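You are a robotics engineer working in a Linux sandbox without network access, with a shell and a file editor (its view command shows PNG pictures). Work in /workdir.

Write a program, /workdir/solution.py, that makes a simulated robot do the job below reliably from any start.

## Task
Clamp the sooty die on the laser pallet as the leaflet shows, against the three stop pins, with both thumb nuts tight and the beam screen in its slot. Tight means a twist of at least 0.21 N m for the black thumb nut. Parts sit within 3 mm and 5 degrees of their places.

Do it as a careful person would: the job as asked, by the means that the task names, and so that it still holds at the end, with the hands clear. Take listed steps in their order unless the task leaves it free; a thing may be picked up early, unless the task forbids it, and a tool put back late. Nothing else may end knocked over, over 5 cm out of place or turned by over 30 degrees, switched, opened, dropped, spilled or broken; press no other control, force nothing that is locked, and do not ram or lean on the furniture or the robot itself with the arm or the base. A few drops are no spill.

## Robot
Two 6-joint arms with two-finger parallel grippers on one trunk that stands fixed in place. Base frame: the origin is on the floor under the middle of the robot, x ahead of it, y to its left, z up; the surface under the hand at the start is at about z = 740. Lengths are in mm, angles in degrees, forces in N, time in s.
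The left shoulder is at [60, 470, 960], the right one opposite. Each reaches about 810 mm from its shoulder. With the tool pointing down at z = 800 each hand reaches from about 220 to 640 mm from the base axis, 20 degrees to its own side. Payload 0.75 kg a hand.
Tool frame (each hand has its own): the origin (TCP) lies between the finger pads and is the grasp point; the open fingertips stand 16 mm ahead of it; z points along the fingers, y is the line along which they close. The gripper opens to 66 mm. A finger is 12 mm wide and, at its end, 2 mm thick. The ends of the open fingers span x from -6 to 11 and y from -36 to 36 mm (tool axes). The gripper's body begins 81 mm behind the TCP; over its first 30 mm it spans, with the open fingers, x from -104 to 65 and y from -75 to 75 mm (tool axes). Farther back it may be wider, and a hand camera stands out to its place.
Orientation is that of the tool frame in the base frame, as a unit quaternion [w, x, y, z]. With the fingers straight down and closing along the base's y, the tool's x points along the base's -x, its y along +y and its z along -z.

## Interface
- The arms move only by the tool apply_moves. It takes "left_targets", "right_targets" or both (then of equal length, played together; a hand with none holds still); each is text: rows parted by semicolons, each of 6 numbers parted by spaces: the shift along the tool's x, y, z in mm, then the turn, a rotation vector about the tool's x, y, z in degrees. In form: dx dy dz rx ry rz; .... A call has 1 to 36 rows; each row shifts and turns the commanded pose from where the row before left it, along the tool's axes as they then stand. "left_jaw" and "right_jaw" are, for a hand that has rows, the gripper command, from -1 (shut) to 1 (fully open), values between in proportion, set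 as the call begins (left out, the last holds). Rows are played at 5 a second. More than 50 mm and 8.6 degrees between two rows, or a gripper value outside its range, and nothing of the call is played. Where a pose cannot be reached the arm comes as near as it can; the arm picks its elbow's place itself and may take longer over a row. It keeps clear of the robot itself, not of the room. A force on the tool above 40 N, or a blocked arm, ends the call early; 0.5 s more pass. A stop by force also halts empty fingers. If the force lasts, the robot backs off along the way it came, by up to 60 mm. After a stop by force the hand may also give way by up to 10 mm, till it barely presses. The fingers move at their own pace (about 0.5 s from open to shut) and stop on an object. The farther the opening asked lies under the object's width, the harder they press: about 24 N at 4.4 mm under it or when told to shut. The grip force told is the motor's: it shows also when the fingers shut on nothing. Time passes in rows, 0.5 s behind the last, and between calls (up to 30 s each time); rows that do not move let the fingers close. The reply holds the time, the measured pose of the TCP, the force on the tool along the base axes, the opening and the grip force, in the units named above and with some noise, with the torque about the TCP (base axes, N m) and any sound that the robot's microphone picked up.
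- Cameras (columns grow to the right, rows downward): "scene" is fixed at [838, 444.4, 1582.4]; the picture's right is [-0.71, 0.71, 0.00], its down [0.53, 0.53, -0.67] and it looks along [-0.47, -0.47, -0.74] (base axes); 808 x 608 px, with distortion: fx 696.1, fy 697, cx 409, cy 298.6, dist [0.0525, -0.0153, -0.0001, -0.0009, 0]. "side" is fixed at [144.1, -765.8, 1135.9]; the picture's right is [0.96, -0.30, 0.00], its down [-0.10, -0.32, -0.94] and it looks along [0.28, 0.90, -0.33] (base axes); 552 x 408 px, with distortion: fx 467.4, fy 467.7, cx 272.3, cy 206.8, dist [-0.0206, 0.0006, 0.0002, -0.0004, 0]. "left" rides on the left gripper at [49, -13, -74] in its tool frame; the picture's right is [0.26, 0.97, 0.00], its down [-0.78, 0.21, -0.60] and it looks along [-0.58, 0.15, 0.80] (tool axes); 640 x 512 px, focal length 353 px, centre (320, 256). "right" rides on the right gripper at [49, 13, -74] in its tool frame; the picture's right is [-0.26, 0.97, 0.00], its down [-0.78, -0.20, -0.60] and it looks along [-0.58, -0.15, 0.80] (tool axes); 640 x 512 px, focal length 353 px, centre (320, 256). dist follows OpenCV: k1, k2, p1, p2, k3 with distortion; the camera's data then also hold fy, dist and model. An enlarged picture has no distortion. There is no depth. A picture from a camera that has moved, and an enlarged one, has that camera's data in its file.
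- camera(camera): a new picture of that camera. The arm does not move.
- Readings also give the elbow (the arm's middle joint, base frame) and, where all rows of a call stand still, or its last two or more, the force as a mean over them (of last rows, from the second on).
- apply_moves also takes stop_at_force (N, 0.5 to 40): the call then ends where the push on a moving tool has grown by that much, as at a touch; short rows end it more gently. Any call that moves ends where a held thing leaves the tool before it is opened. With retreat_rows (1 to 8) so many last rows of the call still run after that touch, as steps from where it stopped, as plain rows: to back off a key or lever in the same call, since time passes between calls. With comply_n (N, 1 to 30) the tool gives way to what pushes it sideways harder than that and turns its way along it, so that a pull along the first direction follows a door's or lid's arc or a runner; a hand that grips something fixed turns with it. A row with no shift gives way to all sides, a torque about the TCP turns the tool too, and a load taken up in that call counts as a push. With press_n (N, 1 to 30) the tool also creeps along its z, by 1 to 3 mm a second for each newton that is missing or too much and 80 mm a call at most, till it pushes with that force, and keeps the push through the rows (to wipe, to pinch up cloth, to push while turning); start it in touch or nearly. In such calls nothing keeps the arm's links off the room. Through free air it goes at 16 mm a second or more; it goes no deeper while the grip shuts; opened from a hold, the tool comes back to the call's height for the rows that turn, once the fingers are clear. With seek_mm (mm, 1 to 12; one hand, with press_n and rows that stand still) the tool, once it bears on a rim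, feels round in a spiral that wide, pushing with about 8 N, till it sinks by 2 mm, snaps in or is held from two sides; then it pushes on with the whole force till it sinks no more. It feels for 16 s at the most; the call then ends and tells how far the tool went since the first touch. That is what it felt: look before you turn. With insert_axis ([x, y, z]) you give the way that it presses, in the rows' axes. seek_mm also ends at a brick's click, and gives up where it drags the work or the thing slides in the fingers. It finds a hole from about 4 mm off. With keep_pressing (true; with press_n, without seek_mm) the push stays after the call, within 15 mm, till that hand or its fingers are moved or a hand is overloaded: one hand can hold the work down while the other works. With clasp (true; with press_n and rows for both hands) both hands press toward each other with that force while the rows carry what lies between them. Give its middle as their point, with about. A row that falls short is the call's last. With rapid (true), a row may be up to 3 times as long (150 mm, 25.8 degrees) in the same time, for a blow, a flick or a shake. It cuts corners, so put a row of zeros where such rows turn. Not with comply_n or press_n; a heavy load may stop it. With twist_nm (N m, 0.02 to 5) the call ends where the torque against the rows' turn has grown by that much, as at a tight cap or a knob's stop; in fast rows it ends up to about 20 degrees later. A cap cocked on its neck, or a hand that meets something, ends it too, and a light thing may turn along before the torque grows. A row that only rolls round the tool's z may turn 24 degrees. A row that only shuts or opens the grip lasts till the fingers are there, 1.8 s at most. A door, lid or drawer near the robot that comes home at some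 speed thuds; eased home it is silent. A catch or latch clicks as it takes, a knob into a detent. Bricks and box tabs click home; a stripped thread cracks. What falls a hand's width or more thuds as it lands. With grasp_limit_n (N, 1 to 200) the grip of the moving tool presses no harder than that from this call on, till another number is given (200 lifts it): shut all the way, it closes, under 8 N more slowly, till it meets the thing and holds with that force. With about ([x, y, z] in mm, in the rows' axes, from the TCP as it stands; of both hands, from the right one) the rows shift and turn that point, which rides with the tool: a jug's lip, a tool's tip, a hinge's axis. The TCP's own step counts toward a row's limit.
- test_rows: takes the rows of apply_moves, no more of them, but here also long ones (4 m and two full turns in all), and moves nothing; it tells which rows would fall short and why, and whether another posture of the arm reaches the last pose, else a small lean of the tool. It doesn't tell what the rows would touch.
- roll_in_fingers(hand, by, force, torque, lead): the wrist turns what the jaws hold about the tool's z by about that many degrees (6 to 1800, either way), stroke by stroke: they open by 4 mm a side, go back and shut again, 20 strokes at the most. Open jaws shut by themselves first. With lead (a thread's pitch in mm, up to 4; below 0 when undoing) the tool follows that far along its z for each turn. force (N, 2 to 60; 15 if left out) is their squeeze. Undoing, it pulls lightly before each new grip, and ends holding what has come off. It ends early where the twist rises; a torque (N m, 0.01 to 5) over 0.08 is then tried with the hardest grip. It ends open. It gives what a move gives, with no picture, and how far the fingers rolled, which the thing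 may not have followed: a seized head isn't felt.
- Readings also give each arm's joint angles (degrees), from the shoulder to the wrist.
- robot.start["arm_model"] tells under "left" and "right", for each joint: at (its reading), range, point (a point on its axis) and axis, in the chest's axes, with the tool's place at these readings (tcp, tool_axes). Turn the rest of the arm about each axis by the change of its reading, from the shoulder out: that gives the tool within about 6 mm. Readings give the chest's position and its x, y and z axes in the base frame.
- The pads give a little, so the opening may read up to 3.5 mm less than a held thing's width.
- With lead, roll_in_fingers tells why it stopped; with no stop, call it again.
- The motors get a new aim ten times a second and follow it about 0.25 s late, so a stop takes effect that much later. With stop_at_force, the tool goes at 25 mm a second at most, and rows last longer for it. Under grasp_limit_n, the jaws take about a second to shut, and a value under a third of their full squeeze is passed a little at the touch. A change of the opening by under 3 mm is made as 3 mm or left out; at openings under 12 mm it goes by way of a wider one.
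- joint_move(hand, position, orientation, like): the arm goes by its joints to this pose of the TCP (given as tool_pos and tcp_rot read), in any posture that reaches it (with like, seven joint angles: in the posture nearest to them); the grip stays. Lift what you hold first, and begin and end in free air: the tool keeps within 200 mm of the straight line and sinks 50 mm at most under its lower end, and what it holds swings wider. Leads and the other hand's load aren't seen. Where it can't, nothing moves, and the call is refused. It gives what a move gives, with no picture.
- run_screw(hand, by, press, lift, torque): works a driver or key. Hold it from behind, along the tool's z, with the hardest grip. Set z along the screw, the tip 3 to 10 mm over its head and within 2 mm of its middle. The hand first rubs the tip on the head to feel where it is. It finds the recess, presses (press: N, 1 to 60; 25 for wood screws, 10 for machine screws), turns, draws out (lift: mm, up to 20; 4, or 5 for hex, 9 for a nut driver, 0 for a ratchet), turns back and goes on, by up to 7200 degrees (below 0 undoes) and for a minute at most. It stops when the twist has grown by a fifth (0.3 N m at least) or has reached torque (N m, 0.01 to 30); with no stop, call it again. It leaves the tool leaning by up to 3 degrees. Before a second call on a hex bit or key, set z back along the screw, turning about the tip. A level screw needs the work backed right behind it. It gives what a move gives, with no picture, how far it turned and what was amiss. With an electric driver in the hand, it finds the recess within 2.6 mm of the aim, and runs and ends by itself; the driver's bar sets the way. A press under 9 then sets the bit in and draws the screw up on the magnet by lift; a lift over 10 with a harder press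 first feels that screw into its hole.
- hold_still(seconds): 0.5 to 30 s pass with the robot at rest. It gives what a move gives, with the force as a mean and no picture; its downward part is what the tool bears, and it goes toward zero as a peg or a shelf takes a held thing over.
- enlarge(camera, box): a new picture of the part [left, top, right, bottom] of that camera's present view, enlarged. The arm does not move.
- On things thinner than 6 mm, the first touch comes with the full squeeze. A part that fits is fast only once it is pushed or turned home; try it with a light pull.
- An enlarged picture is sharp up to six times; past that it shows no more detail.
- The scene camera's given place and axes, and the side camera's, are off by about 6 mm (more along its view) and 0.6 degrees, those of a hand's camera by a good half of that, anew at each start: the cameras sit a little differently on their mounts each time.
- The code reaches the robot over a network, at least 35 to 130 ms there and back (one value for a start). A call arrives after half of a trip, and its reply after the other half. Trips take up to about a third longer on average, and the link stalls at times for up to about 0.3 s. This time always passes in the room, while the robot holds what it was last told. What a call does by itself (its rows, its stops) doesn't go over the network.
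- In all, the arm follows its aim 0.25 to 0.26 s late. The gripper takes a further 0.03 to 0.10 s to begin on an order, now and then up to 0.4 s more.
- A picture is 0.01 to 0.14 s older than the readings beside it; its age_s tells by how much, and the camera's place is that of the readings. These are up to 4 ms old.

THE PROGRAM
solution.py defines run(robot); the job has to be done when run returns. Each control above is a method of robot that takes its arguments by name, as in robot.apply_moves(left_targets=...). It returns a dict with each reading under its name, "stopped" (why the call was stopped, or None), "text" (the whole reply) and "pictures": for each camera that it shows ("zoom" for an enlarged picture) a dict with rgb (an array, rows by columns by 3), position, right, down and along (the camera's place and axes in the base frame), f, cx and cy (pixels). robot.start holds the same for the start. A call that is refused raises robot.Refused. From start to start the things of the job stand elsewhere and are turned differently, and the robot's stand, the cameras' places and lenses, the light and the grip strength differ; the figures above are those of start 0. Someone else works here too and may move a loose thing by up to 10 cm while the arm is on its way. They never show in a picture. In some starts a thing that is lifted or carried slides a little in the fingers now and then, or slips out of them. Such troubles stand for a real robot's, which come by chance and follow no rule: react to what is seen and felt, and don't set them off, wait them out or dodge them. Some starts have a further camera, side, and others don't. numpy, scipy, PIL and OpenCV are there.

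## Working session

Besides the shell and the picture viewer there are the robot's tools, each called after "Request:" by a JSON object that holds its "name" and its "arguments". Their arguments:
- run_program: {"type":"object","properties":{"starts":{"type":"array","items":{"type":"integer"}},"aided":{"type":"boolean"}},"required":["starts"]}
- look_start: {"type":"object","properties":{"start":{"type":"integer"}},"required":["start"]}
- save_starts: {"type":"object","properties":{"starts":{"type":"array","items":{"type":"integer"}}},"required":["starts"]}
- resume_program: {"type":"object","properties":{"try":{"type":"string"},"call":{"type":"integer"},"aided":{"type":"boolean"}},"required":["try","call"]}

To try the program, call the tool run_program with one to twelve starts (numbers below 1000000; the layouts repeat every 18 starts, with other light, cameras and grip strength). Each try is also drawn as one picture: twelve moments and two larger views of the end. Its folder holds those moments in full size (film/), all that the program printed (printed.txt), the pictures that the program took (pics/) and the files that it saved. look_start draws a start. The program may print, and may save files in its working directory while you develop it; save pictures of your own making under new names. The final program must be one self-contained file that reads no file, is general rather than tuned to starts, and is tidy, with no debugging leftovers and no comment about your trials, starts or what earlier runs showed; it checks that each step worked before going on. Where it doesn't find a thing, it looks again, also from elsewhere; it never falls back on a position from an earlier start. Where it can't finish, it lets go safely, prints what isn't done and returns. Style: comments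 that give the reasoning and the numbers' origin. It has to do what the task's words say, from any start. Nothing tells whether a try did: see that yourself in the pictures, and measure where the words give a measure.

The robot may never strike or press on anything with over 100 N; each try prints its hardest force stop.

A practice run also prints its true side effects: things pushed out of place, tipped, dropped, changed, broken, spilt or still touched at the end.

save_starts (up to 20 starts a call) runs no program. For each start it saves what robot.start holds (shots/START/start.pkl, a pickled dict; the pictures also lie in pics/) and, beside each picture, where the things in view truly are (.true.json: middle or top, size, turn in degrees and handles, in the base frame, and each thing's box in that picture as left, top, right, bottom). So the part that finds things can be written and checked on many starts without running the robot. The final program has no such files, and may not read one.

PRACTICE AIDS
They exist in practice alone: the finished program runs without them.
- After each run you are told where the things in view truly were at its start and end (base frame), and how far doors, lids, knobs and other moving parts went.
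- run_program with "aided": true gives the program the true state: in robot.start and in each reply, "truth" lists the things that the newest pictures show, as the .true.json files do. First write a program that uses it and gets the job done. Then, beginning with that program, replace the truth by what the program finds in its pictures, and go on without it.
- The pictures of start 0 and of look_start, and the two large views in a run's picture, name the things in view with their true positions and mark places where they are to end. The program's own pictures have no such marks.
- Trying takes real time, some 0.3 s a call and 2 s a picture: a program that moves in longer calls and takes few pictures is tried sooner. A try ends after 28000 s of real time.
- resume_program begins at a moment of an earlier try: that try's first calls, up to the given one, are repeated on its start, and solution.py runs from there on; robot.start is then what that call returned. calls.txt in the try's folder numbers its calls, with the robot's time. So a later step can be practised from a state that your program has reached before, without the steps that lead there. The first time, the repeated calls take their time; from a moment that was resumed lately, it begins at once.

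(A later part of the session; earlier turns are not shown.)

```bash
cd /workdir; cat src/80_job.py src/40_arm.py
```

```text
# ---------------------------------------------------------------------------
# The job.
# ---------------------------------------------------------------------------

SMALL, LARGE = (PIN, BAR, POST, NUT), (STRAP, SCREEN, DIE)
# The kit board keeps the small parts to the pallet's left and the large ones to its right.
USUAL_SPOTS = [((-130, 50), (NUT,)), ((-90, 190), SMALL), ((-50, 330), SMALL), ((60, 330), SMALL),
               ((60, 200), SMALL), ((-160, -20), (NUT,)), ((-165, 140), (NUT,)),
               ((-100, -130), LARGE), ((-10, -250), LARGE), ((-100, -250), LARGE)]
EVERYWHERE = [(x, y) for y in range(420, -381, -115) for x in (-160, -40, 80)]


class Job:
    def __init__(self, robot):
        self.site = Site()
        self.hands = self.site.hands = [Worker(robot, side, self.site) for side in ("left", "right")]
        self.tight = set()

    def get_ready(self):
        left, right = self.hands
        for hand in self.hands:
            # The hands start high over the table, so they can go straight apart.
            hand.follow(list(np.linspace(hand.q, hand.parking, 12)[1:]), learn=False)
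            hand.reset_aim()
            hand.parked = True
        views = left.get_ready()
        left.park()
        right.base = left.stand()
        views += right.get_ready()
        # Each hand's first and last view look out over the pallet.
        T = find_leaflet([view for k, view in enumerate(views) if k % 4 in (0, 3) and view.calibrated])
        note("leaflet", None if T is None else step_between(np.eye(4), T))
        if T is not None:
            self.site.leaflet = [(LEAFLET, T)]

    def onlooker(self, point):
        """The empty hand that is nearest to the point, with the other one out of its way."""
        free = [hand for hand in self.hands if not hand.part]
        hand = min(free, key=lambda hand: norm(point - apply(hand.stand(), hand.shoulder)))
        self.site.other(hand).park()
        return hand

    def look_for(self, spot, kinds, thorough=False, roll=0):
        """Look at a spot of the table, and note the missing parts seen there."""
        site, point = self.site, np.r_[spot[:2], -15.0]
        if not any(map(site.lacks, kinds)):
            return
        hand = self.onlooker(point)
        hand.look_from(point, 270, 15, roll)
        view = hand.take_view()
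        note("LOOK", hand.side, spot, [k.name for k in kinds if site.lacks(k)])
        snap("wide", view, site.loose())
        for kind in filter(site.lacks, kinds):
            # The pallet's holes and reflections look like parts, which lie there only after a drop.
            known = site.loose() + site.leaflet + ([] if thorough else [(PALLET, np.eye(4))])
            guesses = suggest(view.without(known), kind, point, 170)[:5]
            seats = [(1, [seat.pose]) for seat in site.empty_seats() if thorough and seat.kind is kind]
            for score, poses in seats + guesses:
                middle = poses[0][:3, 3]
                taken = any(norm(middle - T[:3, 3]) < 14 for _, T in site.loose())
                if score < (0.3 if thorough else 0.42) or taken or not in_full_view(view, kind, poses[0]):
                    continue
                zoom = hand.look(middle, 2 * norm(kind.half) + 26)
                fit = (locate([zoom], kind.shape, poses[0], (2, 2, 4, 4, 4, 4), hand.hiding()) if score == 1
                       else confirm(view, zoom, kind, poses, hand.hiding()))
                note("candidate", kind.name, score, fit.share, fit.count, fit.pose[:3, 3], fit.pose[:3, 2])
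                if fit.share > 0.3: snap("cand", zoom, [(kind.shape, fit.pose)], hand.hiding())
                if fit.good and fit.count > 100:
                    site.record(Part(kind), fit.pose)
                if not site.lacks(kind):
                    break

    def find_missing(self, needed):
        """Search till all parts are found: where they were, where they belong, then everywhere."""
        site, kinds = self.site, SMALL + LARGE
        if not (site.clues or site.lacks(needed)):
            return
        # A thing that someone moves goes up to 100 mm.
        ring = [np.zeros(3)] + [rot_z(a) @ (85, 0, 0) for a in range(0, 360, 60)]
        looks = [(clue + step, kinds, True) for step in ring for clue in site.clues]
        looks += USUAL_SPOTS + [(spot, kinds, True, 50) for spot, kinds in USUAL_SPOTS]
        looks += [(spot, kinds, True, roll) for roll in (0, -50) for spot in EVERYWHERE]
        for look in looks:
            try:
                self.look_for(*look)
            except Trouble as trouble:
                self.recover(trouble)
        site.clues = []
        if site.lacks(needed):
            raise Hopeless(f"a {needed.name} is nowhere to be found")

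    def recover(self, trouble):
        print("Trouble:", trouble)
        note("TROUBLE", trouble)
        # One hand may be able to get away only after the other.
        for hand in self.hands * 2:
            try:
                hand.recover()
            except Trouble as more:
                print("Trouble:", more)

    def fill(self, seat):
        troubles = 0
        for _ in range(16):
            try:
                self.find_missing(seat.kind)
                if seat not in self.site.empty_seats():
                    return
                move = next_move(self.site, seat, min(troubles, MOST_WHIM))
                if move is None:
                    raise Hopeless(f"no hand can bring {seat}")
                move.hand.carry_out(move)
            except Trouble as trouble:
                troubles += 1
                self.recover(trouble)
        raise Hopeless(f"{seat} keeps going wrong")

    def screw_down(self, nut, wanted):
        self.tight.discard(nut)
        for _ in range(4):
            try:
                hand, sweep = max(((hand, hand.sweep(nut)) for hand in self.hands), key=lambda pair: len(pair[1]))
                note("SWEEP", hand.side, len(sweep), nut.pose[:3, 3], wanted)
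                if len(sweep) > 4 and hand.screw_down(nut, sweep, wanted):
                    self.tight |= {nut} if wanted == TIGHT else set()
                    return
            except Trouble as trouble:
                self.recover(trouble)
        raise Hopeless("a thumb nut does not get tight")

    def inspect(self):
        """Look over the clamped work: later steps may have moved what earlier ones had seated."""
        hand = self.onlooker(30 * UP)
        hand.look_from(30 * UP, 230, 25)
        hand.take_view(PALLET)
        for part in self.site.parts:
            if part.kind in (PIN, DIE, POST, STRAP):
                fit, _ = hand.measure(part, [(1.5, 1.5, 0.6, 1.5, 1.5, 2)], shift(*part.pose[:3, 3]))
                note("INSPECT", part.kind.name, fit.good, part.kind.difference(part.seat.pose, fit.pose))
                if fit.good and any(np.greater(part.kind.difference(part.seat.pose, fit.pose), (3, 5))):
                    part.seat = None

    def work(self):
        self.get_ready()
        for seat in SEATS[:-1]:
            checkpoint(self)
            self.fill(seat)
        # A toe presses the die outside its bar, so one strap tightened alone would tip it;
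        # and tightening one nut may ease the other.
        first, second = (part for part in self.site.parts if part.kind is NUT)
        for nut, wanted in ((first, SNUG), (second, TIGHT), (first, TIGHT), (second, TIGHT)):
            checkpoint(self)
            self.screw_down(nut, wanted)
        checkpoint(self)
        self.fill(SEATS[-1])
        self.inspect()

    def leave(self):
        """Set down what a hand still holds, in the end wherever there is room, and take both hands away."""
        for whim, hand in itertools.product(range(1, MOST_WHIM + 3), self.hands):
            try:
                move = plan(self.site, hand.part, None, True, whim) if hand.part else None
                if move:
                    move.hand.carry_out(move)
                hand.park()
            except Trouble as trouble:
                self.recover(trouble)

    def report(self):
        undone = [f"{seat} is not in place" for seat in self.site.empty_seats()]
        undone += ["a thumb nut is not tight"] * (2 - len(self.tight))
        print("Not done: " + "; ".join(undone) if undone else "Done: all parts seen in place, both nuts tight.")


def run(robot):
    job = Job(Counting(robot))
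    try:
        job.work()
    except (Hopeless, Trouble) as reason:
        print("Giving up:", reason)
        note("GIVE UP", reason)
    job.leave()
    job.report()
# ---------------------------------------------------------------------------
# Moving an arm whose joints are soft and stick, and looking with its camera.
# ---------------------------------------------------------------------------

PICTURE = np.array([640, 512])
FULL_OPENING = 66.0


class Trouble(Exception):
    """A step went wrong in a way that a fresh look and another try may mend."""


class Hopeless(Exception):
    """The job cannot go on."""


class Arm(Chain):
    # A joint slides once its aim leads it by this much (degrees), and gravity pulls the
    # shoulder and the elbow down by SAG for each forearm's length of lever. Both are
    # first guesses from free moves; the leads are learnt anew as the arm works.
    FRICTION = np.array([0.12, 1.12, 0.37, 0.1, 0.15, 0.13])
    SAG = np.array([0, 0.9, 0.36, 0, 0, 0])
    STIFFNESS = np.array([4500.0, 3000.0])      # N mm a degree, of shoulder and elbow
    LIFTS = 11.9        # N m that the shoulder is sure to raise; it holds and lowers far more

    def __init__(self, robot, side):
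        super().__init__(1 if side == "right" else -1)
        self.robot, self.side = robot, side
        self.band, self.bias = self.FRICTION.copy(), np.zeros(6)
        self.way = np.zeros(6)          # which way each joint's aim now leads it
        self.load = 0.0                 # N that the hand carries
        self.aim_known = False
        self._read(robot.start)
        self.aim = self.q.copy()        # the joints of the commanded pose
        self.goal = self.q.copy()       # the joints at which the arm was last meant to be
        first = View(robot.start["pictures"][side])
        self.focal = first.f
        self.mount = self.stated_mount = inv(self.forward(self.q)) @ first.stated

    def _read(self, reply):
        self.reply = reply
        w, x, y, z = reply[self.side + "_tcp_rot"]
        self.q = self.inverse(pose(Rotation.from_quat((x, y, z, w)).as_matrix(), reply[self.side + "_tool_pos"]))
        self.opening = reply[self.side + "_gripper_width"]
        self.force = np.array(reply.get(self.side + "_mean force", reply[self.side + "_wrist_force"]))
        if reply.get("stopped"):
            # After a stop the robot commands the pose that it measures.
            self.aim, self.goal, self.way, self.aim_known = self.q.copy(), self.q.copy(), np.zeros(6), False
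            raise Trouble(f"the {self.side} arm was stopped: {reply['stopped']}")

    @property
    def tool(self):
        return self.true_pose(self.q)

    def aim_for(self, q, way):
        """The aim that takes the joints to q when they move the given ways (-1 to 1; 0 holds them)."""
        aim = q + self.bias + way * self.band - self.SAG * self.bending(q)
        elbow, _, T = self.links(q)
        aim[1:3] -= self.load * norm(T[:2, 3] - np.array([self.shoulder, elbow])[:, :2]) / self.STIFFNESS
        aim[2] = max(aim[2], CRANK + 6)
        return aim

    def play(self, aims, opening=None, **options):
        """Command these joint aims, a row each (more where a row would be too long)."""
        rows = []
        for aim in aims:
            step = step_between(self.forward(self.aim), self.forward(aim))
            count = int(max(norm(step[:3]) / 44, norm(step[3:]) / 8, np.abs(aim - self.aim).max() / 12)) + 1
            poses = [self.forward(q) for q in np.linspace(self.aim, aim, count + 1)]
            rows += [step_between(a, b) for a, b in zip(poses, poses[1:])]
            self.aim = aim
        if opening is not None:
            options[self.side + "_jaw"] = float(np.clip(2 * opening / FULL_OPENING - 1, -1, 1))
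        for first in range(0, len(rows), 36):
            text = ";".join(" ".join(f"{v:.4f}" for v in row) for row in rows[first:first + 36])
            self._read(self.robot.apply_moves(**{self.side + "_targets": text}, **options))

    def reset_aim(self):
        """Rows only add to the commanded pose, which can drift; a joint move, in free air, sets it outright."""
        T = self.forward(self.aim)
        x, y, z, w = Rotation.from_matrix(T[:3, :3]).as_quat().tolist()
        try:
            self._read(self.robot.joint_move(hand=self.side, position=T[:3, 3].tolist(), orientation=[w, x, y, z],
                                             like=list(self.reply[self.side + "_joint angles"])))
            self.aim_known = True
        except self.robot.Refused:
            pass

    def moment(self, q, load):
        """What the weight of the arm's three links and of a load puts on the shoulder, in N m."""
        upper, fore = (q[..., 1] + CRANK) * DEG, (q[..., 1] + q[..., 2]) * DEG
        roll, pitch = q[..., 3] * DEG, q[..., 4] * DEG
        hand = np.sin(fore) * np.cos(pitch) + np.cos(fore) * np.sin(pitch) * np.cos(roll)
        return (6.6 + 0.3 * load) * np.sin(upper) + (3.9 + 0.3 * load) * np.sin(fore) + (0.7 + 0.2 * load) * hand

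    def bearable(self, q, before, load):
        """q; but a shoulder that is too laden to rise stays, and the tool leans in to reach the same point."""
        if q[1] >= before[1] or self.moment(before, load) < self.LIFTS:
            return q
        T, axis = self.forward(q), rot_z(self.sign * q[0])[:, 1]
        leans = np.array([turned_about(rot_vec(a * axis), T[:3, 3]) for a in np.arange(0, 50, 0.1)])
        leaning = self.inverse(leans @ T)
        q = leaning[np.abs(leaning[:, 1] - before[1]).argmin()]
        return np.r_[q[0], before[1], q[2:]]

    def follow(self, path, rest=True, learn=True, **options):
        """Take the joints along path, a row for each point, each joint led the way it has to go."""
        aims, before, way = [], self.q, np.zeros(6)
        for q in path:
            q = self.bearable(q, before, self.load)
            # A change under 0.04 degrees is lost in the readings' rounding.
            way = np.clip((q - before) / 0.12, -1, 1) * (np.abs(q - before) > 0.04)
            if not aims and np.abs(way - self.way)[1:3].max() > 0.3:
                # Shoulder and elbow take up their friction first, or the wrist would set off without them.
                aims.append(self.aim + (way - self.way) * self.band)
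            aims.append(self.aim_for(q, way))
            before = q
        self.goal, self.way = before, way
        if rest:
            # Left leading, shoulder and elbow would creep on by up to 0.4 mm a second.
            self.way = way * (1, 0, 0, 1, 1, 1)
            aims += [aims[-1]] * 2 + [self.aim_for(self.goal, self.way)]
        self.play(aims, **options)
        if learn:
            # With the wrist nearly straight, its two rolls can't be told apart.
            telling = (np.abs(way) > 0.7) & ((abs(self.q[4]) > 20) | (np.arange(6) < 3))
            miss = np.clip(self.goal - self.q, -0.6, 0.6) * telling
            self.bias = np.clip(self.bias + 0.2 * miss, -2 * self.FRICTION, 2 * self.FRICTION)
            self.band = np.clip(self.band + 0.1 * miss * way, 0.6 * self.FRICTION, 1.4 * self.FRICTION)

    def line(self, here, there, pace):
        """The joints along a straight line between two world poses, pace mm apart at most."""
        step, path = step_between(here, there), []
        for share in np.linspace(0, 1, int(max(norm(step[:3]) / pace, norm(step[3:]) / 7)) + 2)[1:]:
            T = stepped(here, step * share)
            path.append(self.joints_for(T))
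        return path

    def glide(self, T, pace=30.0, **options):
        self.follow(self.line(self.true_pose(self.goal), T, pace), **options)

    def settle(self, T, point, across, height=1.5, turn=0.8, tries=8):
        """Bring the tool to T, till that point of its frame is within so many mm of its place."""
        for _ in range(tries):
            miss = apply(self.tool, point) - apply(T, point)
            angle = norm(step_between(T, self.tool)[3:])
            note("settle", self.side, miss, angle, self.joints_for(T) - self.q)
            if norm(miss[:2]) < across and abs(miss[2]) < height and angle < turn:
                return True
            self.follow([self.joints_for(T)])
        return False

    def grip(self, opening):
        self.play([self.aim] * 2, opening)

    def look(self, at=None, size=None):
        """A picture from the hand's camera; enlarged on a ball of that size round a world point."""
        if at is None:
            picture = self.robot.camera(camera=self.side)["pictures"][self.side]
        else:
            p = apply(inv(self.tool @ self.mount), at)
            span = np.clip(self.focal * size / p[2], PICTURE[1] / 6, PICTURE[1]) * PICTURE / PICTURE[1]
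            corner = np.clip(self.focal * p[:2] / p[2] + PICTURE / 2 - span / 2, 0, PICTURE - span)
            box = [int(v) for v in (*corner, *(corner + span))]
            picture = self.robot.enlarge(camera=self.side, box=box)["pictures"]["zoom"]
        view = View(picture)
        # The picture's own pose is given more finely than the tool's reading, and is newer.
        view.q = self.q = self.inverse(view.stated @ inv(self.stated_mount))
        view.camera = self.tool @ self.mount
        view.fingers = [(shape, inv(self.mount) @ shift(y=side * self.opening / 2)) for side, shape in FINGERS.items()]
        return view

    def calibrate(self, view, target, others):
        """Correct the arm's model by where the picture shows the target. Tells if it could."""
        doubt = self.move_on(view.q)
        T = self.true_pose(view.q)
        view.camera = T @ self.mount
        fit = fit_edges([view], target, np.eye(4), (3, 3, 3, 1, 1, 1), others, T, (6, 3, 2))
        if doubt.max() > 2 or fit.share < 0.6:
            fit = locate([view], target, np.eye(4), np.clip(doubt, [2] * 3 + [0.5] * 3, [12] * 3 + [3] * 3), others, T)
        # Close over a stud little else of the pallet shows, and that little has to fit well.
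        good = fit.share > 0.55 and fit.count > 60 or fit.share > 0.8 and fit.count > 15
        note("calibrate", self.side, fit.share, fit.count, step_between(T, inv(fit.pose) @ T), doubt)
        if good:
            self.learn(inv(fit.pose) @ T, fit.spread)
            view.camera = self.true_pose(view.q) @ self.mount
        return good

    def find_fingers(self):
        """The camera sits up to 10 mm off its stated place; the fingertips in its picture show where."""
        self.grip(36)
        view = self.look(apply(self.tool, (0, 0, 8)), 70)
        view.camera, view.fingers = self.stated_mount, []
        fit = locate([view], fingertip_outline(self.opening), np.eye(4), (4, 4, 5, 0.3, 0.3, 0.3), pivot=view.camera)
        note("fingers", self.side, fit.share, fit.count, fit.pose[:3, 3])
        if fit.share > 0.8:
            self.mount = inv(fit.pose) @ view.camera
        return fit.share > 0.8
```

```bash
cd /workdir; cat t52.py; cat src/45_hand.py src/35_site.py
```

```text
exec(open('dv.py').read())
import re,time
for s in (0,1,2,3,4,7,8,11,12,13,15,17):
    run='016_start%d'%s
    cps=[int(l.split()[3]) for l in open(f'runs/{run}/notes.txt') if ' CHECKPOINT ' in l]
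    job=job_at(run,cps[5]); site=job.site; seat=SEATS[5]; t=time.time()
    for k in range(4):
        m=next_move(site,seat,0)
        if m is None: print(s,'NONE'); break
        print(s,m.hand.side,m.part.kind.name,round(m.cost,1),m.seat,m.hand.joints_for(m.start@m.grasp.tool)[:3].round(),m.hand.joints_for(m.end@m.grasp.tool)[:3].round(),'lean %.0f %.0f'%tuple(angle_between((T@m.grasp.tool)[:3,2],-UP) for T in (m.start,m.end)),'%.0fs'%(time.time()-t))
        site.record(m.part,m.end)
        if m.seat is seat: break
# ---------------------------------------------------------------------------
# Getting about: what a pose costs an arm, ways over things, places to look from.
# ---------------------------------------------------------------------------

# Readings within which poses are planned: the joints' ranges less what the aims lead by. The
# elbow stays well bent and the wrist off straight, where small moves take large joint travel.
LOWEST = np.array([-100, -60, 34, -110, 12, -168])
HIGHEST = np.array([170, 67, 150, 110, 120, 168])
# Where the hand's camera sees a thing best: amid the half of its picture that the fingers leave free.
SIGHT = unit((0, -0.38, 1))
OVER_LOOSE_PARTS = 60       # the screen in its rails reaches up to 50, a standing post to 33


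def strain(q):
    """0 well inside the joints' ranges, up to 3 for each joint near an end, infinite outside."""
    spare = np.minimum(q - LOWEST, HIGHEST - q) / (10, 6, 14, 15, 12, 15)
    return np.where(spare < 0, np.inf, 3 * np.clip(1 - spare, 0, 1) ** 2).sum(-1)


class Hand(Arm):
    def __init__(self, robot, side, site):
        super().__init__(robot, side)
        self.site = site
        self.part, self.hold = None, None       # what it holds, and that part's pose in the tool's frame
        self.width = 0.0                        # of that part, between the pads
        self.parked, self.watching = False, None
        self.parking = self.inverse(pose(pointing_down(0), (290, -430 * self.sign, 1010)))

    def body(self):
        """Fingers, gripper and forearm as (shape, world pose)."""
        elbow, wrist, _ = self.links(self.q + self._offsets(self.q, self.state))
        forearm = Shape().block((-45, -45, 0), (45, 45, FOREARM))
        return ([(shape, self.tool @ shift(y=side * self.opening / 2)) for side, shape in FINGERS.items()]
                + [(GRIPPER, self.tool), (forearm, self.stand() @ pose(shortest_turn(UP, wrist - elbow), elbow))])

    def outward(self, point):
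        return heading(point - apply(self.stand(), self.shoulder))

    def cloud(self, laden=True):
        """Points all over the hand and what it holds, in the tool's frame."""
        held = [apply(self.hold, self.part.kind.skin)] if self.part and laden else []
        return np.vstack([GRIPPER_SKIN, finger_points(self.opening)[::3], finger_points(FULL_OPENING)[::3], *held])

    def travel(self, T, opening=None):
        """Straight up, across by the joints 20 mm clear of everything, and straight down to T."""
        heights, cloud, start = self.site.heights(self, self.part), self.cloud(), self.true_pose(self.goal)
        for level in range(OVER_LOOSE_PARTS, 330, 25):
            ends = [shift(z=max(level - apply(E, cloud)[:, 2].min(), 0)) @ E for E in (start, T)]
            first, last = (self.joints_for(E) for E in ends)
            count = int(max(np.abs(last - first).max() / 6, norm(step_between(*ends)[:3]) / 40)) + 1
            # Short first and last steps keep the arm, which trails its aim, from cutting the corners.
            swing = [first + (last - first) * k / count for k in (0, 0.3, *range(1, count), count - 0.3, count)]
            if heights.gap(apply(np.array([self.true_pose(q) for q in swing]), cloud), 20).min() > 20:
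                break
        else:
            raise Trouble(f"the {self.side} hand finds no free way")
        self.parked, self.watching = False, None
        self.follow(self.line(start, ends[0], 25)[:-1] + swing + self.line(ends[1], T, 20), opening=opening)

    def park(self):
        """Wait high up on its own side, out of the other hand's way."""
        if not self.parked:
            self.travel(self.true_pose(self.parking))
            self.reset_aim()
            self.parked = True

    def look_from(self, point, distance=250, tilt=15, roll=0, facing=None):
        """Go where the camera sees the point, as near to the wished distance and angles as there is room.

        facing is the heading in which to look; left out, it is outward from the shoulder.
        """
        facing = self.outward(point) if facing is None else facing
        poses, costs = [], []
        for farther, lean, turn, swing in itertools.product(
                (0, 40, 80, 130), (-15, 0, 15, 30, 45), (-60, -30, 0, 30, 60), (-60, -30, 0, 30, 60)):
            R = pointing_down(facing + swing, lean, roll + turn)
            poses.append(pose(R, point - R @ apply(self.mount, SIGHT * (distance + farther))))
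            costs.append(farther / 30 + abs(lean - tilt) / 12 + abs(turn) / 25 + abs(swing) / 20)
        poses = np.array(poses)
        costs = costs + strain(self.joints_for(poses))
        points = apply(poses, self.cloud())
        too_low = points[..., 2].min(1) < OVER_LOOSE_PARTS + 20
        heights = self.site.heights(self, self.part)
        # Never over the other hand, which has to be free to rise.
        costs[too_low | (heights.level(points, 20).max(1) > 150) | (heights.gap(points, 20) < 30)] = np.inf
        if np.isinf(costs.min()):
            raise Trouble(f"the {self.side} hand finds no place to look from")
        self.travel(poses[costs.argmin()])

    def take_view(self, target=FIXTURE):
        """A picture, and by it a new correction of the arm's model."""
        view = self.look()
        view.calibrated = self.calibrate(view, target, self.site.covers(self))
        return view

    def find_pallet(self):
        """Search a picture for the pallet, wherever it may be, and tie the arm's model to it."""
        view = self.look()
        turns = [rot_z(a) for a in range(-20, 21, 4)]
        places = grid(np.arange(-150, 151, 6), np.arange(-210, 211, 6), (-20, 0, 20))
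        found = best_poses(scan(view, PALLET, turns, places, 3, 120), turns, places, 15, 5)
        fit = max((locate([view], FIXTURE, T, (8, 8, 14, 3, 3, 3), tries=2) for _, T in found),
                  key=lambda fit: fit.merit)
        note("pallet", self.side, fit.share, fit.count, step_between(np.eye(4), fit.pose))
        # The true pose has over 0.8 of its edge points on edges, false ones 0.6 at most.
        if fit.share < 0.7 or fit.count < 150:
            return False
        self.move_on(view.q)
        self.learn(inv(fit.pose) @ self.tool, np.diag([2.0] * 3 + [0.5] * 3) ** 2)
        return True

    def get_ready(self):
        """Learn where the camera, the pallet and the joints truly are. Gives the pictures taken."""
        fingers_seen = False
        for y, roll in ((0, 0), (100, 30), (-100, -30), (0, 60), (0, -60)):
            self.look_from(np.array([0.0, y, 0.0]), 330, 5, roll)
            fingers_seen = fingers_seen or self.find_fingers()
            self.grip(FULL_OPENING)
            if fingers_seen and self.find_pallet():
                break
        else:
            raise Hopeless(f"the {self.side} hand's camera does not find the pallet")
        # Rolls and leans that differ widely tell the joints' offsets apart.
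        views = []
        for distance, tilt, roll in ((280, 10, 0), (240, 20, -70), (240, 5, 70), (230, 35, 0)):
            self.look_from(np.zeros(3), distance, tilt, roll)
            views.append(self.take_view())
        return views
# ---------------------------------------------------------------------------
# What stands where, and how much room that leaves a hand.
# ---------------------------------------------------------------------------

def leaflet_shape():
    """The leaflet on its easel: 420 wide, leaning back by 30 degrees. Origin: amid its lower edge."""
    shape, front = Shape(3.0), unit((-0.87, 0, 0.5))
    sheet = [(1, -210, 2), (1, 210, 2), (152, 210, 264), (152, -210, 264)]
    for k in range(4):
        shape.line(sheet[k - 1], sheet[k], front, front)
    shape.solids.append(Solid([(x, y, z) for x, z in ((0, 0), (153, 265), (195, 0)) for y in (-210, 210)]))
    return shape


LEAFLET = leaflet_shape()
# Till the leaflet is found, it is taken to stand anywhere from 25 mm behind the board on.
UNSEEN_LEAFLET = [(LEAFLET, shift(100, y, TABLE_TOP)) for y in (-200, 200)]
# A heap of clothes, some 85 mm high, lies on the table past the board's right end.
CLUTTER = Shape()
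CLUTTER.solids.append(Solid([(x, y, z) for x in (30, 450) for y, z in (
    (-395, TABLE_TOP), (-395, 10), (-460, 80), (-650, 80), (-650, TABLE_TOP))]))
# The robot's own platform, in its base frame.
PLATFORM = Shape().block((-200, -640, 700), (190, 640, 835))
# The gripper behind the fingers, in the tool's frame: rail, body and wrist, and the two cameras.
GRIPPER = (Shape().block((-15, -76, -98), (28, 76, -72)).block((-35, -40, -240), (30, 40, -72))
           .block((25, -35, -125), (65, 35, -72)).block((-112, -27, -138), (-35, 27, -98)))
GRIPPER_SKIN = np.vstack([solid.skin(18) for solid in GRIPPER.solids])
FINGER_SKIN = np.vstack([solid.skin(spacing) for solid, spacing in zip(FINGERS[1].solids, (5, 8, 10))])
FINGER_SKIN[FINGER_SKIN[:, 2] > 15.9, 2] = 17.5     # the tips touch 1.5 mm sooner than they show
FINGER_TIPS = np.tile(FINGER_SKIN[:, 2] > -15, 2)


def finger_points(opening):
    return np.vstack([(FINGER_SKIN + (0, opening / 2, 0)) * (1, side, 1) for side in (1, -1)])


class Heights:
    """The height of the highest thing over each square millimetre, also widened by each of MARGINS.

    A hand that is over this map is free of everything, and so is its way straight up.
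    """

    MARGINS = (1, 3, 5, 9, 20)
    CORNER, CELLS = np.array([-450, -650]), np.array([900, 1350])

    def __init__(self, things):
        z = np.full(self.CELLS, TABLE_TOP, np.float32)
        for shape, T in things:
            for solid in shape.solids:
                self._add(z, solid, T)
        self.maps = {0: z}
        for last, margin in zip((0,) + self.MARGINS, self.MARGINS):
            kind = cv2.MORPH_ELLIPSE if margin < 10 else cv2.MORPH_RECT
            self.maps[margin] = cv2.dilate(self.maps[last], cv2.getStructuringElement(kind, (2 * (margin - last) + 1,) * 2))

    def _cells(self, points):
        return np.clip(np.rint(points[..., :2] - self.CORNER).astype(int), 0, self.CELLS - 1)

    def _add(self, z, solid, T):
        cells = self._cells(apply(T, solid.corners))
        (i0, j0), (i1, j1) = cells.min(0), cells.max(0) + 1
        x, y = np.ogrid[i0:i1, j0:j1]
        top, bottom = np.inf, -np.inf
        for n, d in zip(solid.n @ T[:3, :3].T, solid.d):
            room = d + n @ T[:3, 3] + 0.5 * norm(n[:2]) - n[0] * (x + self.CORNER[0]) - n[1] * (y + self.CORNER[1])
            if n[2] > -1e-6:
                top = np.minimum(top, room / max(n[2], 1e-6))
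            else:
                bottom = np.maximum(bottom, room / n[2])
        z[i0:i1, j0:j1] = np.maximum(z[i0:i1, j0:j1], np.where(top >= bottom, top, TABLE_TOP))

    def level(self, points, margin=0):
        cells = self._cells(np.asarray(points, float))
        return self.maps[margin][cells[..., 0], cells[..., 1]]

    def gaps(self, points, margins):
        """For each margin, how high the lowest of each set of points is over all that lies that near it."""
        cells = self._cells(points)
        index = cells[..., 0] * self.CELLS[1] + cells[..., 1]
        return np.array([(points[..., 2] - self.maps[margin].take(index)).min(-1) for margin in margins])

    def gap(self, points, margin):
        return self.gaps(points, [margin])[0]


def ground(points):
    """The level of pallet, ribs, board or table under each point."""
    x, y = points[..., 0], points[..., 1]
    on_pallet = (np.abs(x) < 62.5) & (np.abs(y) < 120)
    on_ribs = (np.abs(x - RIBS[0, 0]) < 11) & (np.abs(y[..., None] - RIBS[:, 1]).min(-1) < 20)
    on_board = (-159 < x) & (x < 74.5) & (np.abs(y) < 319.5)
    return np.select([on_pallet, on_ribs, on_board], [0, RIBS[0, 2], BOARD_TOP], TABLE_TOP)


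class Part:
    def __init__(self, kind):
        self.kind, self.pose = kind, None
        self.holder = None      # the hand that has it
        self.seat = None        # the seat that it was seen in

    @property
    def place(self):
        """Its pose now, in a hand or not."""
        return self.holder.tool @ self.holder.hold if self.holder else self.pose

    def seen_at(self, T):
        """Take in a measured pose. What is within a fit's error of resting level does rest level."""
        self.pose = self.kind.levelled(T)
        over = self.pose[2, 3] - self.kind.foot(self.pose[:3, :3]) - ground(self.pose[:3, 3])
        self.pose = shift(z=-over * (abs(over) < 2.5)) @ self.pose


class Site:
    def __init__(self):
        self.parts, self.hands = [], []
        self.clues = []         # where parts were last, that have gone missing
        self.leaflet = UNSEEN_LEAFLET
        self.chance = np.random.default_rng(0)

    def lacks(self, kind):
        return sum(seat.kind is kind for seat in SEATS) > sum(part.kind is kind for part in self.parts)

    def empty_seats(self):
        return [seat for seat in SEATS if not any(part.seat is seat for part in self.parts)]

    def record(self, part, T):
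        """Note where a part was seen, and whether that is in a seat."""
        part.seen_at(T)
        part.seat = None
        part.seat = next((seat for seat in self.empty_seats() if seat.kind is part.kind and seat.holds(T)), None)
        if part not in self.parts:
            self.parts.append(part)

    def lose(self, part):
        self.clues.append(part.place[:3, 3] * (1, 1, 0))
        self.parts.remove(part)

    def base(self):
        """The robot's base frame in the world."""
        left, right = (apply(hand.stand(), hand.shoulder) for hand in self.hands)
        return pose(rot_z(heading(left - right) - 90), (left + right) / 2) @ shift(-60, 0, -960)

    def other(self, hand):
        return self.hands[hand is self.hands[0]]

    def loose(self, without=None):
        """The parts as (shape, pose)."""
        return [(part.kind.shape, part.place) for part in self.parts if part is not without]

    def covers(self, hand, without=None):
        """What may hide something from this hand's camera, apart from pallet and board."""
        return self.loose(without) + self.other(hand).body()

    def heights(self, hand, without=None, alone=False):
        """All that this hand can run into; alone, once the other hand is out of the way."""
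        return Heights((self.loose(without) if alone else self.covers(hand, without)) + self.leaflet
                       + [(FIXTURE, np.eye(4)), (CLUTTER, np.eye(4)), (PLATFORM, self.base())])
```

```bash
cd /workdir; cat t53.py; cat dv.py; cat src/25_kit.py
```

```text
exec(open('dv.py').read())
for s in (1,7):
    run='016_start%d'%s
    cps=[int(l.split()[3]) for l in open(f'runs/{run}/notes.txt') if ' CHECKPOINT ' in l]
    job=job_at(run,cps[5]); site=job.site; seat=SEATS[5]
    part=[p for p in site.parts if p.kind is DIE][0]; ch=GRASPS[DIE]
    print(part.pose[:3,3],heading(part.pose[:3,0]),site.base()[:3,3],[(p.kind.name,p.pose[:3,3].round()) for p in site.parts if not p.seat and p.pose[1,3]<60])
    for hand in site.hands:
        H=site.heights(hand,part,True)
        c,p=reach_costs(hand,H,DIE,part.pose,ch); c2,p2=reach_costs(hand,H,DIE,seat.pose,ch)
        for k,g in enumerate(ch[:12]):
            T=p[k]@g.tool
            print(hand.side,k,'lean %.0f'%angle_between(T[:3,2],-UP),c[k].round(1),c2[k].round(1),[ (room_costs(H,np.array([part.pose@A@g.tool]),48)[0].round(1), strain(hand.joints_for(part.pose@A@g.tool)).round(1), hand.joints_for(part.pose@A@g.tool).round()) for A in DIE.turns])
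exec(open('/workdir/ld.py').read())
import glob,os
_rowf=row
for f in sorted(glob.glob('/workdir/src/*.py')): exec(open(f).read())
from scipy.spatial import cKDTree
exec(open('/workdir/dv2.py').read())
# ---------------------------------------------------------------------------
# The kit. The world's origin is the middle of the pallet's top; x points away
# from the robot, y to its left. Sizes are measured in the hand cameras' pictures.
# ---------------------------------------------------------------------------

BOARD_TOP, TABLE_TOP, TABLE_FRONT = -20.0, -32.0, -225.0
STUDS = [np.array([0.0, y, 63.4]) for y in (70, -70)]      # their tips
RIBS = np.array([(-114.0, -95, -12), (-114, -228, -12)])     # the straps are kept on these
SCREEN_RAILS = pose(rot_z(90), (48, -228, 15))      # the screen's pose in them
RINGS = [(38, 173), (38, 229), (38, 285), (-28, 191), (-28, 257)]


def pallet_shape():
    shape = Shape(1.5).box((-62.5, -120, BOARD_TOP), (62.5, 120, 0))
    for hole in ((32.3, 24), (32.3, -24), (0, 50.3), (0, 100), (0, -100)):
        shape.circle(np.r_[hole, 0], 5.2)
    for y in (24, -24):
        shape.rectangle((-22.45, y - 6.55), (22.45, y + 6.55), 0)
    shape.rectangle((48.8, -60.4), (55.2, 60.4), 0)
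    for stud in STUDS:
        shape.lathe([(4, 0), (4, stud[2] - 1), (3, stud[2])], stud * (1, 1, 0))
    return shape


def fixture_shape():
    """The pallet and the board under it."""
    shape = pallet_shape()
    shape.rectangle((-159, -319.5), (74.5, 319.5), BOARD_TOP - 0.5)
    shape.block((-159, -319.5, TABLE_TOP), (74.5, 319.5, BOARD_TOP - 0.5))
    for ring in RINGS:
        shape.lathe([(9.95, BOARD_TOP), (9.95, -10)], np.r_[ring, 0]).circle(np.r_[ring, -10], 5.75)
    for x in (38.4, 51.6):      # the rails that hold the beam screen
        shape.box((x, -268.4, BOARD_TOP), (x + 6, -188.4, -4.6))
    for x, y, z in RIBS:
        shape.block((x - 11, y - 20, BOARD_TOP), (x + 11, y + 20, z - 0.3))
    return shape


def finger_shape(side):
    """One finger in the tool's frame, with the gripper shut: a wedge and the knuckle behind it."""
    sections = [(16, -1, 8.9, -0.1, 1.9), (-14, -11.4, 19.3, 2.8, 15), (-40, -21, 33, 5, 28), (-72, -21, 28, 7, 29)]
    shape = Shape()
    for pair in zip(sections, sections[1:]):
        shape.solids.append(Solid([(x, side * y, z) for z, x0, x1, y0, y1 in pair
                                   for x in (x0, x1) for y in (y0, y1)]))
    return shape


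def fingertip_outline(opening):
    """The three edges of each fingertip that the hand's camera sees against the background."""
    shape, facing = Shape(0.7), unit((1, 0, -1))
    for side in (1, -1):
        for a, b in [((-1, -0.13, 16), (8.9, -0.13, 16)), ((-1, -0.13, 16), (-7.95, 1.8, -4)),
                     ((8.9, 1.9, 16), (12.9, 10.6, -4))]:
            shape.line(*[(x, side * (opening / 2 + y), z) for x, y, z in (a, b)], facing, facing)
    return shape


PALLET, FIXTURE = pallet_shape(), fixture_shape()
FINGERS = {side: finger_shape(side) for side in (1, -1)}


LEVEL = 3.0     # degrees; a fit gives a small part's tilt to about one


def is_level(R):
    return np.abs(R[2]).max() > np.cos(LEVEL * DEG)


class Kind:
    """A kind of part. Its frame lies in its middle, z up as it is fitted, x along its length.

    colour is its ranges of hue (degrees), saturation and value; rests are the ways it can stand
    or lie, the usual one first; turns are those that leave it the same, if it isn't round.
    """

    def __init__(self, name, shape, colour, rests, turns=None):
        self.name, self.shape, self.colour, self.rests = name, shape, colour, rests
        self.round = turns is None
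        self.turns = np.array([pose(R) for R in turns or [rot_z(a) for a in range(0, 360, 10)]])
        self.corners = np.vstack([solid.corners for solid in shape.solids])
        self.half = self.corners.max(0)
        self.skin = np.vstack([solid.skin(15) for solid in shape.solids])

    def foot(self, R):
        """How far its middle is over its lowest point, turned by R."""
        return -(self.corners @ R[2]).min()

    def levelled(self, T):
        """T made level where it is so within a fit's error; a lying round part gets its y level."""
        R = T[:3, :3]
        if self.round and abs(R[2, 2]) < np.cos(LEVEL * DEG):
            return T @ pose(rot_z(heading(R[2])))
        upmost = R[:, np.abs(R[2]).argmax()]
        return pose(shortest_turn(upmost * np.sign(upmost[2]), UP) @ R, T[:3, 3]) if is_level(R) else T

    def nearest_alike(self, T, to):
        """The pose that looks the same as T and is turned least from the pose to."""
        if self.round:
            return pose(shortest_turn(to[:3, 2], T[:3, 2]) @ to[:3, :3], T[:3, 3])
        return max(T @ self.turns, key=lambda A: np.trace(A[:3, :3].T @ to[:3, :3]))

    def difference(self, A, B):
        """How far apart two poses of it are, in mm and in degrees."""
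        step = step_between(A, self.nearest_alike(B, A))
        return norm(step[:3]), norm(step[3:])

    def headings(self, rest, step):
        """The rest turned about the vertical in steps of about so many degrees, none twice."""
        alike = lambda yaw: self.difference(pose(rest), pose(rot_z(yaw) @ rest))[1] < 1
        period = 0 if alike(90) else 180 if alike(180) else 360
        return [rot_z(a) @ rest for a in np.linspace(0, period, max(round(period / step), 1), endpoint=False)]


def turned_shape(height, *profiles):
    shape = Shape(0.5)
    for profile in profiles:
        shape.lathe(profile, (0, 0, -height / 2))
    return shape


def box_shape(half, rounding, holes=()):
    shape = Shape(0.8).box(-np.array(half), half, rounding)
    for x, radius, face in holes:
        shape.circle(np.array([x, 0, face * half[2]]), radius, (0, face), (0, face))
    return shape


SHANK = [(3.6, 0), (5, 1.4), (5, 12)]
HALF_TURNS = [np.eye(3), rot_z(180), rot_x(180), rot_y(180)]
NUT_WIDTH = 29.5
STUD_HOLE = -2.3        # where along a strap; the hole for the post's peg is 30 farther

AS_FITTED, ON_SIDE, ON_END, UPSIDE_DOWN = np.eye(3), rot_x(90), rot_y(90), rot_x(180)
LEANING = rot_y(24)     # a bar with one end on the board and the other on the table

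PIN = Kind("stop pin", turned_shape(38, SHANK, [(8, 12), (8, 36.5), (6.5, 38)]),
           ((-22, 22), (0.42, 1), (0.08, 1)), (AS_FITTED, ON_SIDE, UPSIDE_DOWN))
POST = Kind("heel post", turned_shape(53, SHANK, [(9, 12), (9, 45.6), (8.6, 46)], [(3, 46), (3, 51.4), (1.4, 53)]),
            ((-180, 180), (0, 0.6), (0, 1)), (AS_FITTED, ON_SIDE))      # a mirror: any pale colour
NUT = Kind("thumb nut", turned_shape(15, [(9, 0), (9, 4)], [(14.6, 4), (14.6, 14.4), (14, 15)])
           .circle(7.5 * UP, 4.3).circle(-7.5 * UP, 5.2, (0, -1), (0, -1)),
           ((-180, 180), (0, 0.6), (0, 0.38)), (AS_FITTED, ON_SIDE, UPSIDE_DOWN))
BAR = Kind("rest bar", box_shape((22, 6, 10.5), 0.4),
           ((26, 62), (0.55, 1), (0.12, 1)), (AS_FITTED, ON_SIDE, LEANING, ON_END), HALF_TURNS)
DIE = Kind("die", box_shape((42, 24, 9), 0.6, [(16, 11.45, 1), (-16, 11.45, 1)]),
           ((-180, 180), (0, 0.3), (0, 0.46)), (AS_FITTED, UPSIDE_DOWN, ON_SIDE, ON_END), HALF_TURNS[:2])
STRAP = Kind("strap clamp", box_shape((39, 12, 6), 0.4, [(STUD_HOLE + dx, r, face) for face in (1, -1)
                                                        for dx, r in ((0, 5), (30, 4.1))]),
             ((-165, -115), (0.3, 1), (0.05, 1)), (AS_FITTED, ON_SIDE, ON_END), HALF_TURNS[::2])
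SCREEN = Kind("beam screen", box_shape((60, 3, 35), 0.35),      # flat, it would be too wide for the fingers
              ((95, 165), (0.3, 1), (0.05, 1)), (AS_FITTED,), HALF_TURNS)

# In N, as the arm bears them; the small parts' weight is lost in the joints' friction.
WEIGHTS = {DIE: 5.0, STRAP: 1.5}


class Seat:
    """Where a part is put. On its way down it can first catch on something entry mm higher.

    lead is the point of it that has to find its way in. It may come down off its place by aside,
    and turned about the lead by rock; well past the entry it then goes over to its place, and on
    by the share beyond of aside, to lean on the wall there. Let go, a rocked part drops level.
    The task allows 3 mm and 5 degrees; slack leaves room for what a picture can be off by.
    """

    def __init__(self, kind, T, entry=0, lead=None, aside=(0, 0), rock=(0, 0, 0), beyond=0, slack=(2.2, 3.8)):
        self.kind, self.pose, self.entry, self.beyond, self.slack = kind, T, entry, beyond, slack
        self.aside, self.rock = np.array(aside), np.array(rock)
        self.lead = apply(T, -kind.foot(T[:3, :3]) * T[2, :3] if lead is None else lead)

    def mirrored(self):
        """The same seat, entered with the part's other end first."""
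        twin = copy.copy(self)
        twin.lead = apply(turned_about(rot_z(180), self.pose[:3, 3]), self.lead)
        twin.aside, twin.rock = -self.aside, -self.rock
        return twin

    def way_in(self):
        """The motions that take the part from its place to each step of its way there, and lower.

        The steps are so short that catching on a rim does no harm.
        """
        steps = [(self.entry + z, 1) for z in (3, 1, -1, -3, -5.5)]
        if self.aside.any():
            steps += [(self.entry - 5.5, side) for side in (0, -self.beyond)]
        steps += [(z, -self.beyond) for z in np.arange(self.entry - 8, -7.5, -2.5)]
        return [shift(*side * self.aside, z) @ turned_about(rot_vec(self.rock), self.lead) for z, side in steps]

    def holds(self, T):
        return all(np.less(self.kind.difference(self.pose, T), self.slack))

    def __str__(self):
        return f"the {self.kind.name} at ({self.pose[0, 3]:.0f}, {self.pose[1, 3]:.0f}) on the pallet"


THREAD_START, NUT_HOME, THREAD_PITCH = 61.5, 53.6, 1.25     # heights of a nut's middle; an M8 thread

# The leaflet's steps, in its order. The nuts are tightened before the last one.
SEATS = [
    *(Seat(PIN, shift(x, y, 7), 12) for x, y in ((32.3, 24), (32.3, -24), (0, 50.3))),
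    # Pockets and slot leave under half a millimetre: one end goes in first and feels for its wall.
    # The rock is such that the other end is just inside when the first is at the bottom.
    *(Seat(BAR, shift(0, y, 5.5), 5, (-22, 0, -10.5), (1.8, 0), (0, -5, 0), 1) for y in (24, -24)),
    # The die comes down clear of the pins' heads and then goes over against them. It touches them
    # at 0.3, and they have so much play in their holes that they would give way to a push.
    Seat(DIE, pose(rot_z(90), (0.6, 0.6, 25)), 10, aside=(-1.8, -1.8), slack=(1.8, 2.5)),
    *(Seat(POST, shift(0, y, 14.5), 12) for y in (100, -100)),
    *(Seat(STRAP, pose(rot_z(a)) @ shift(70 - STUD_HOLE, 0, 40), 29.5, (STUD_HOLE, 0, -6)) for a in (90, -90)),
    *(Seat(NUT, shift(0, y, THREAD_START), 9.5, slack=(2.2, 8)) for y in (70, -70)),
    Seat(SCREEN, pose(rot_z(90), (52, 0, 22)), 13, (-60, 0, -35), (0, 3), (3.7, 0, 0), 0.7),
]
```

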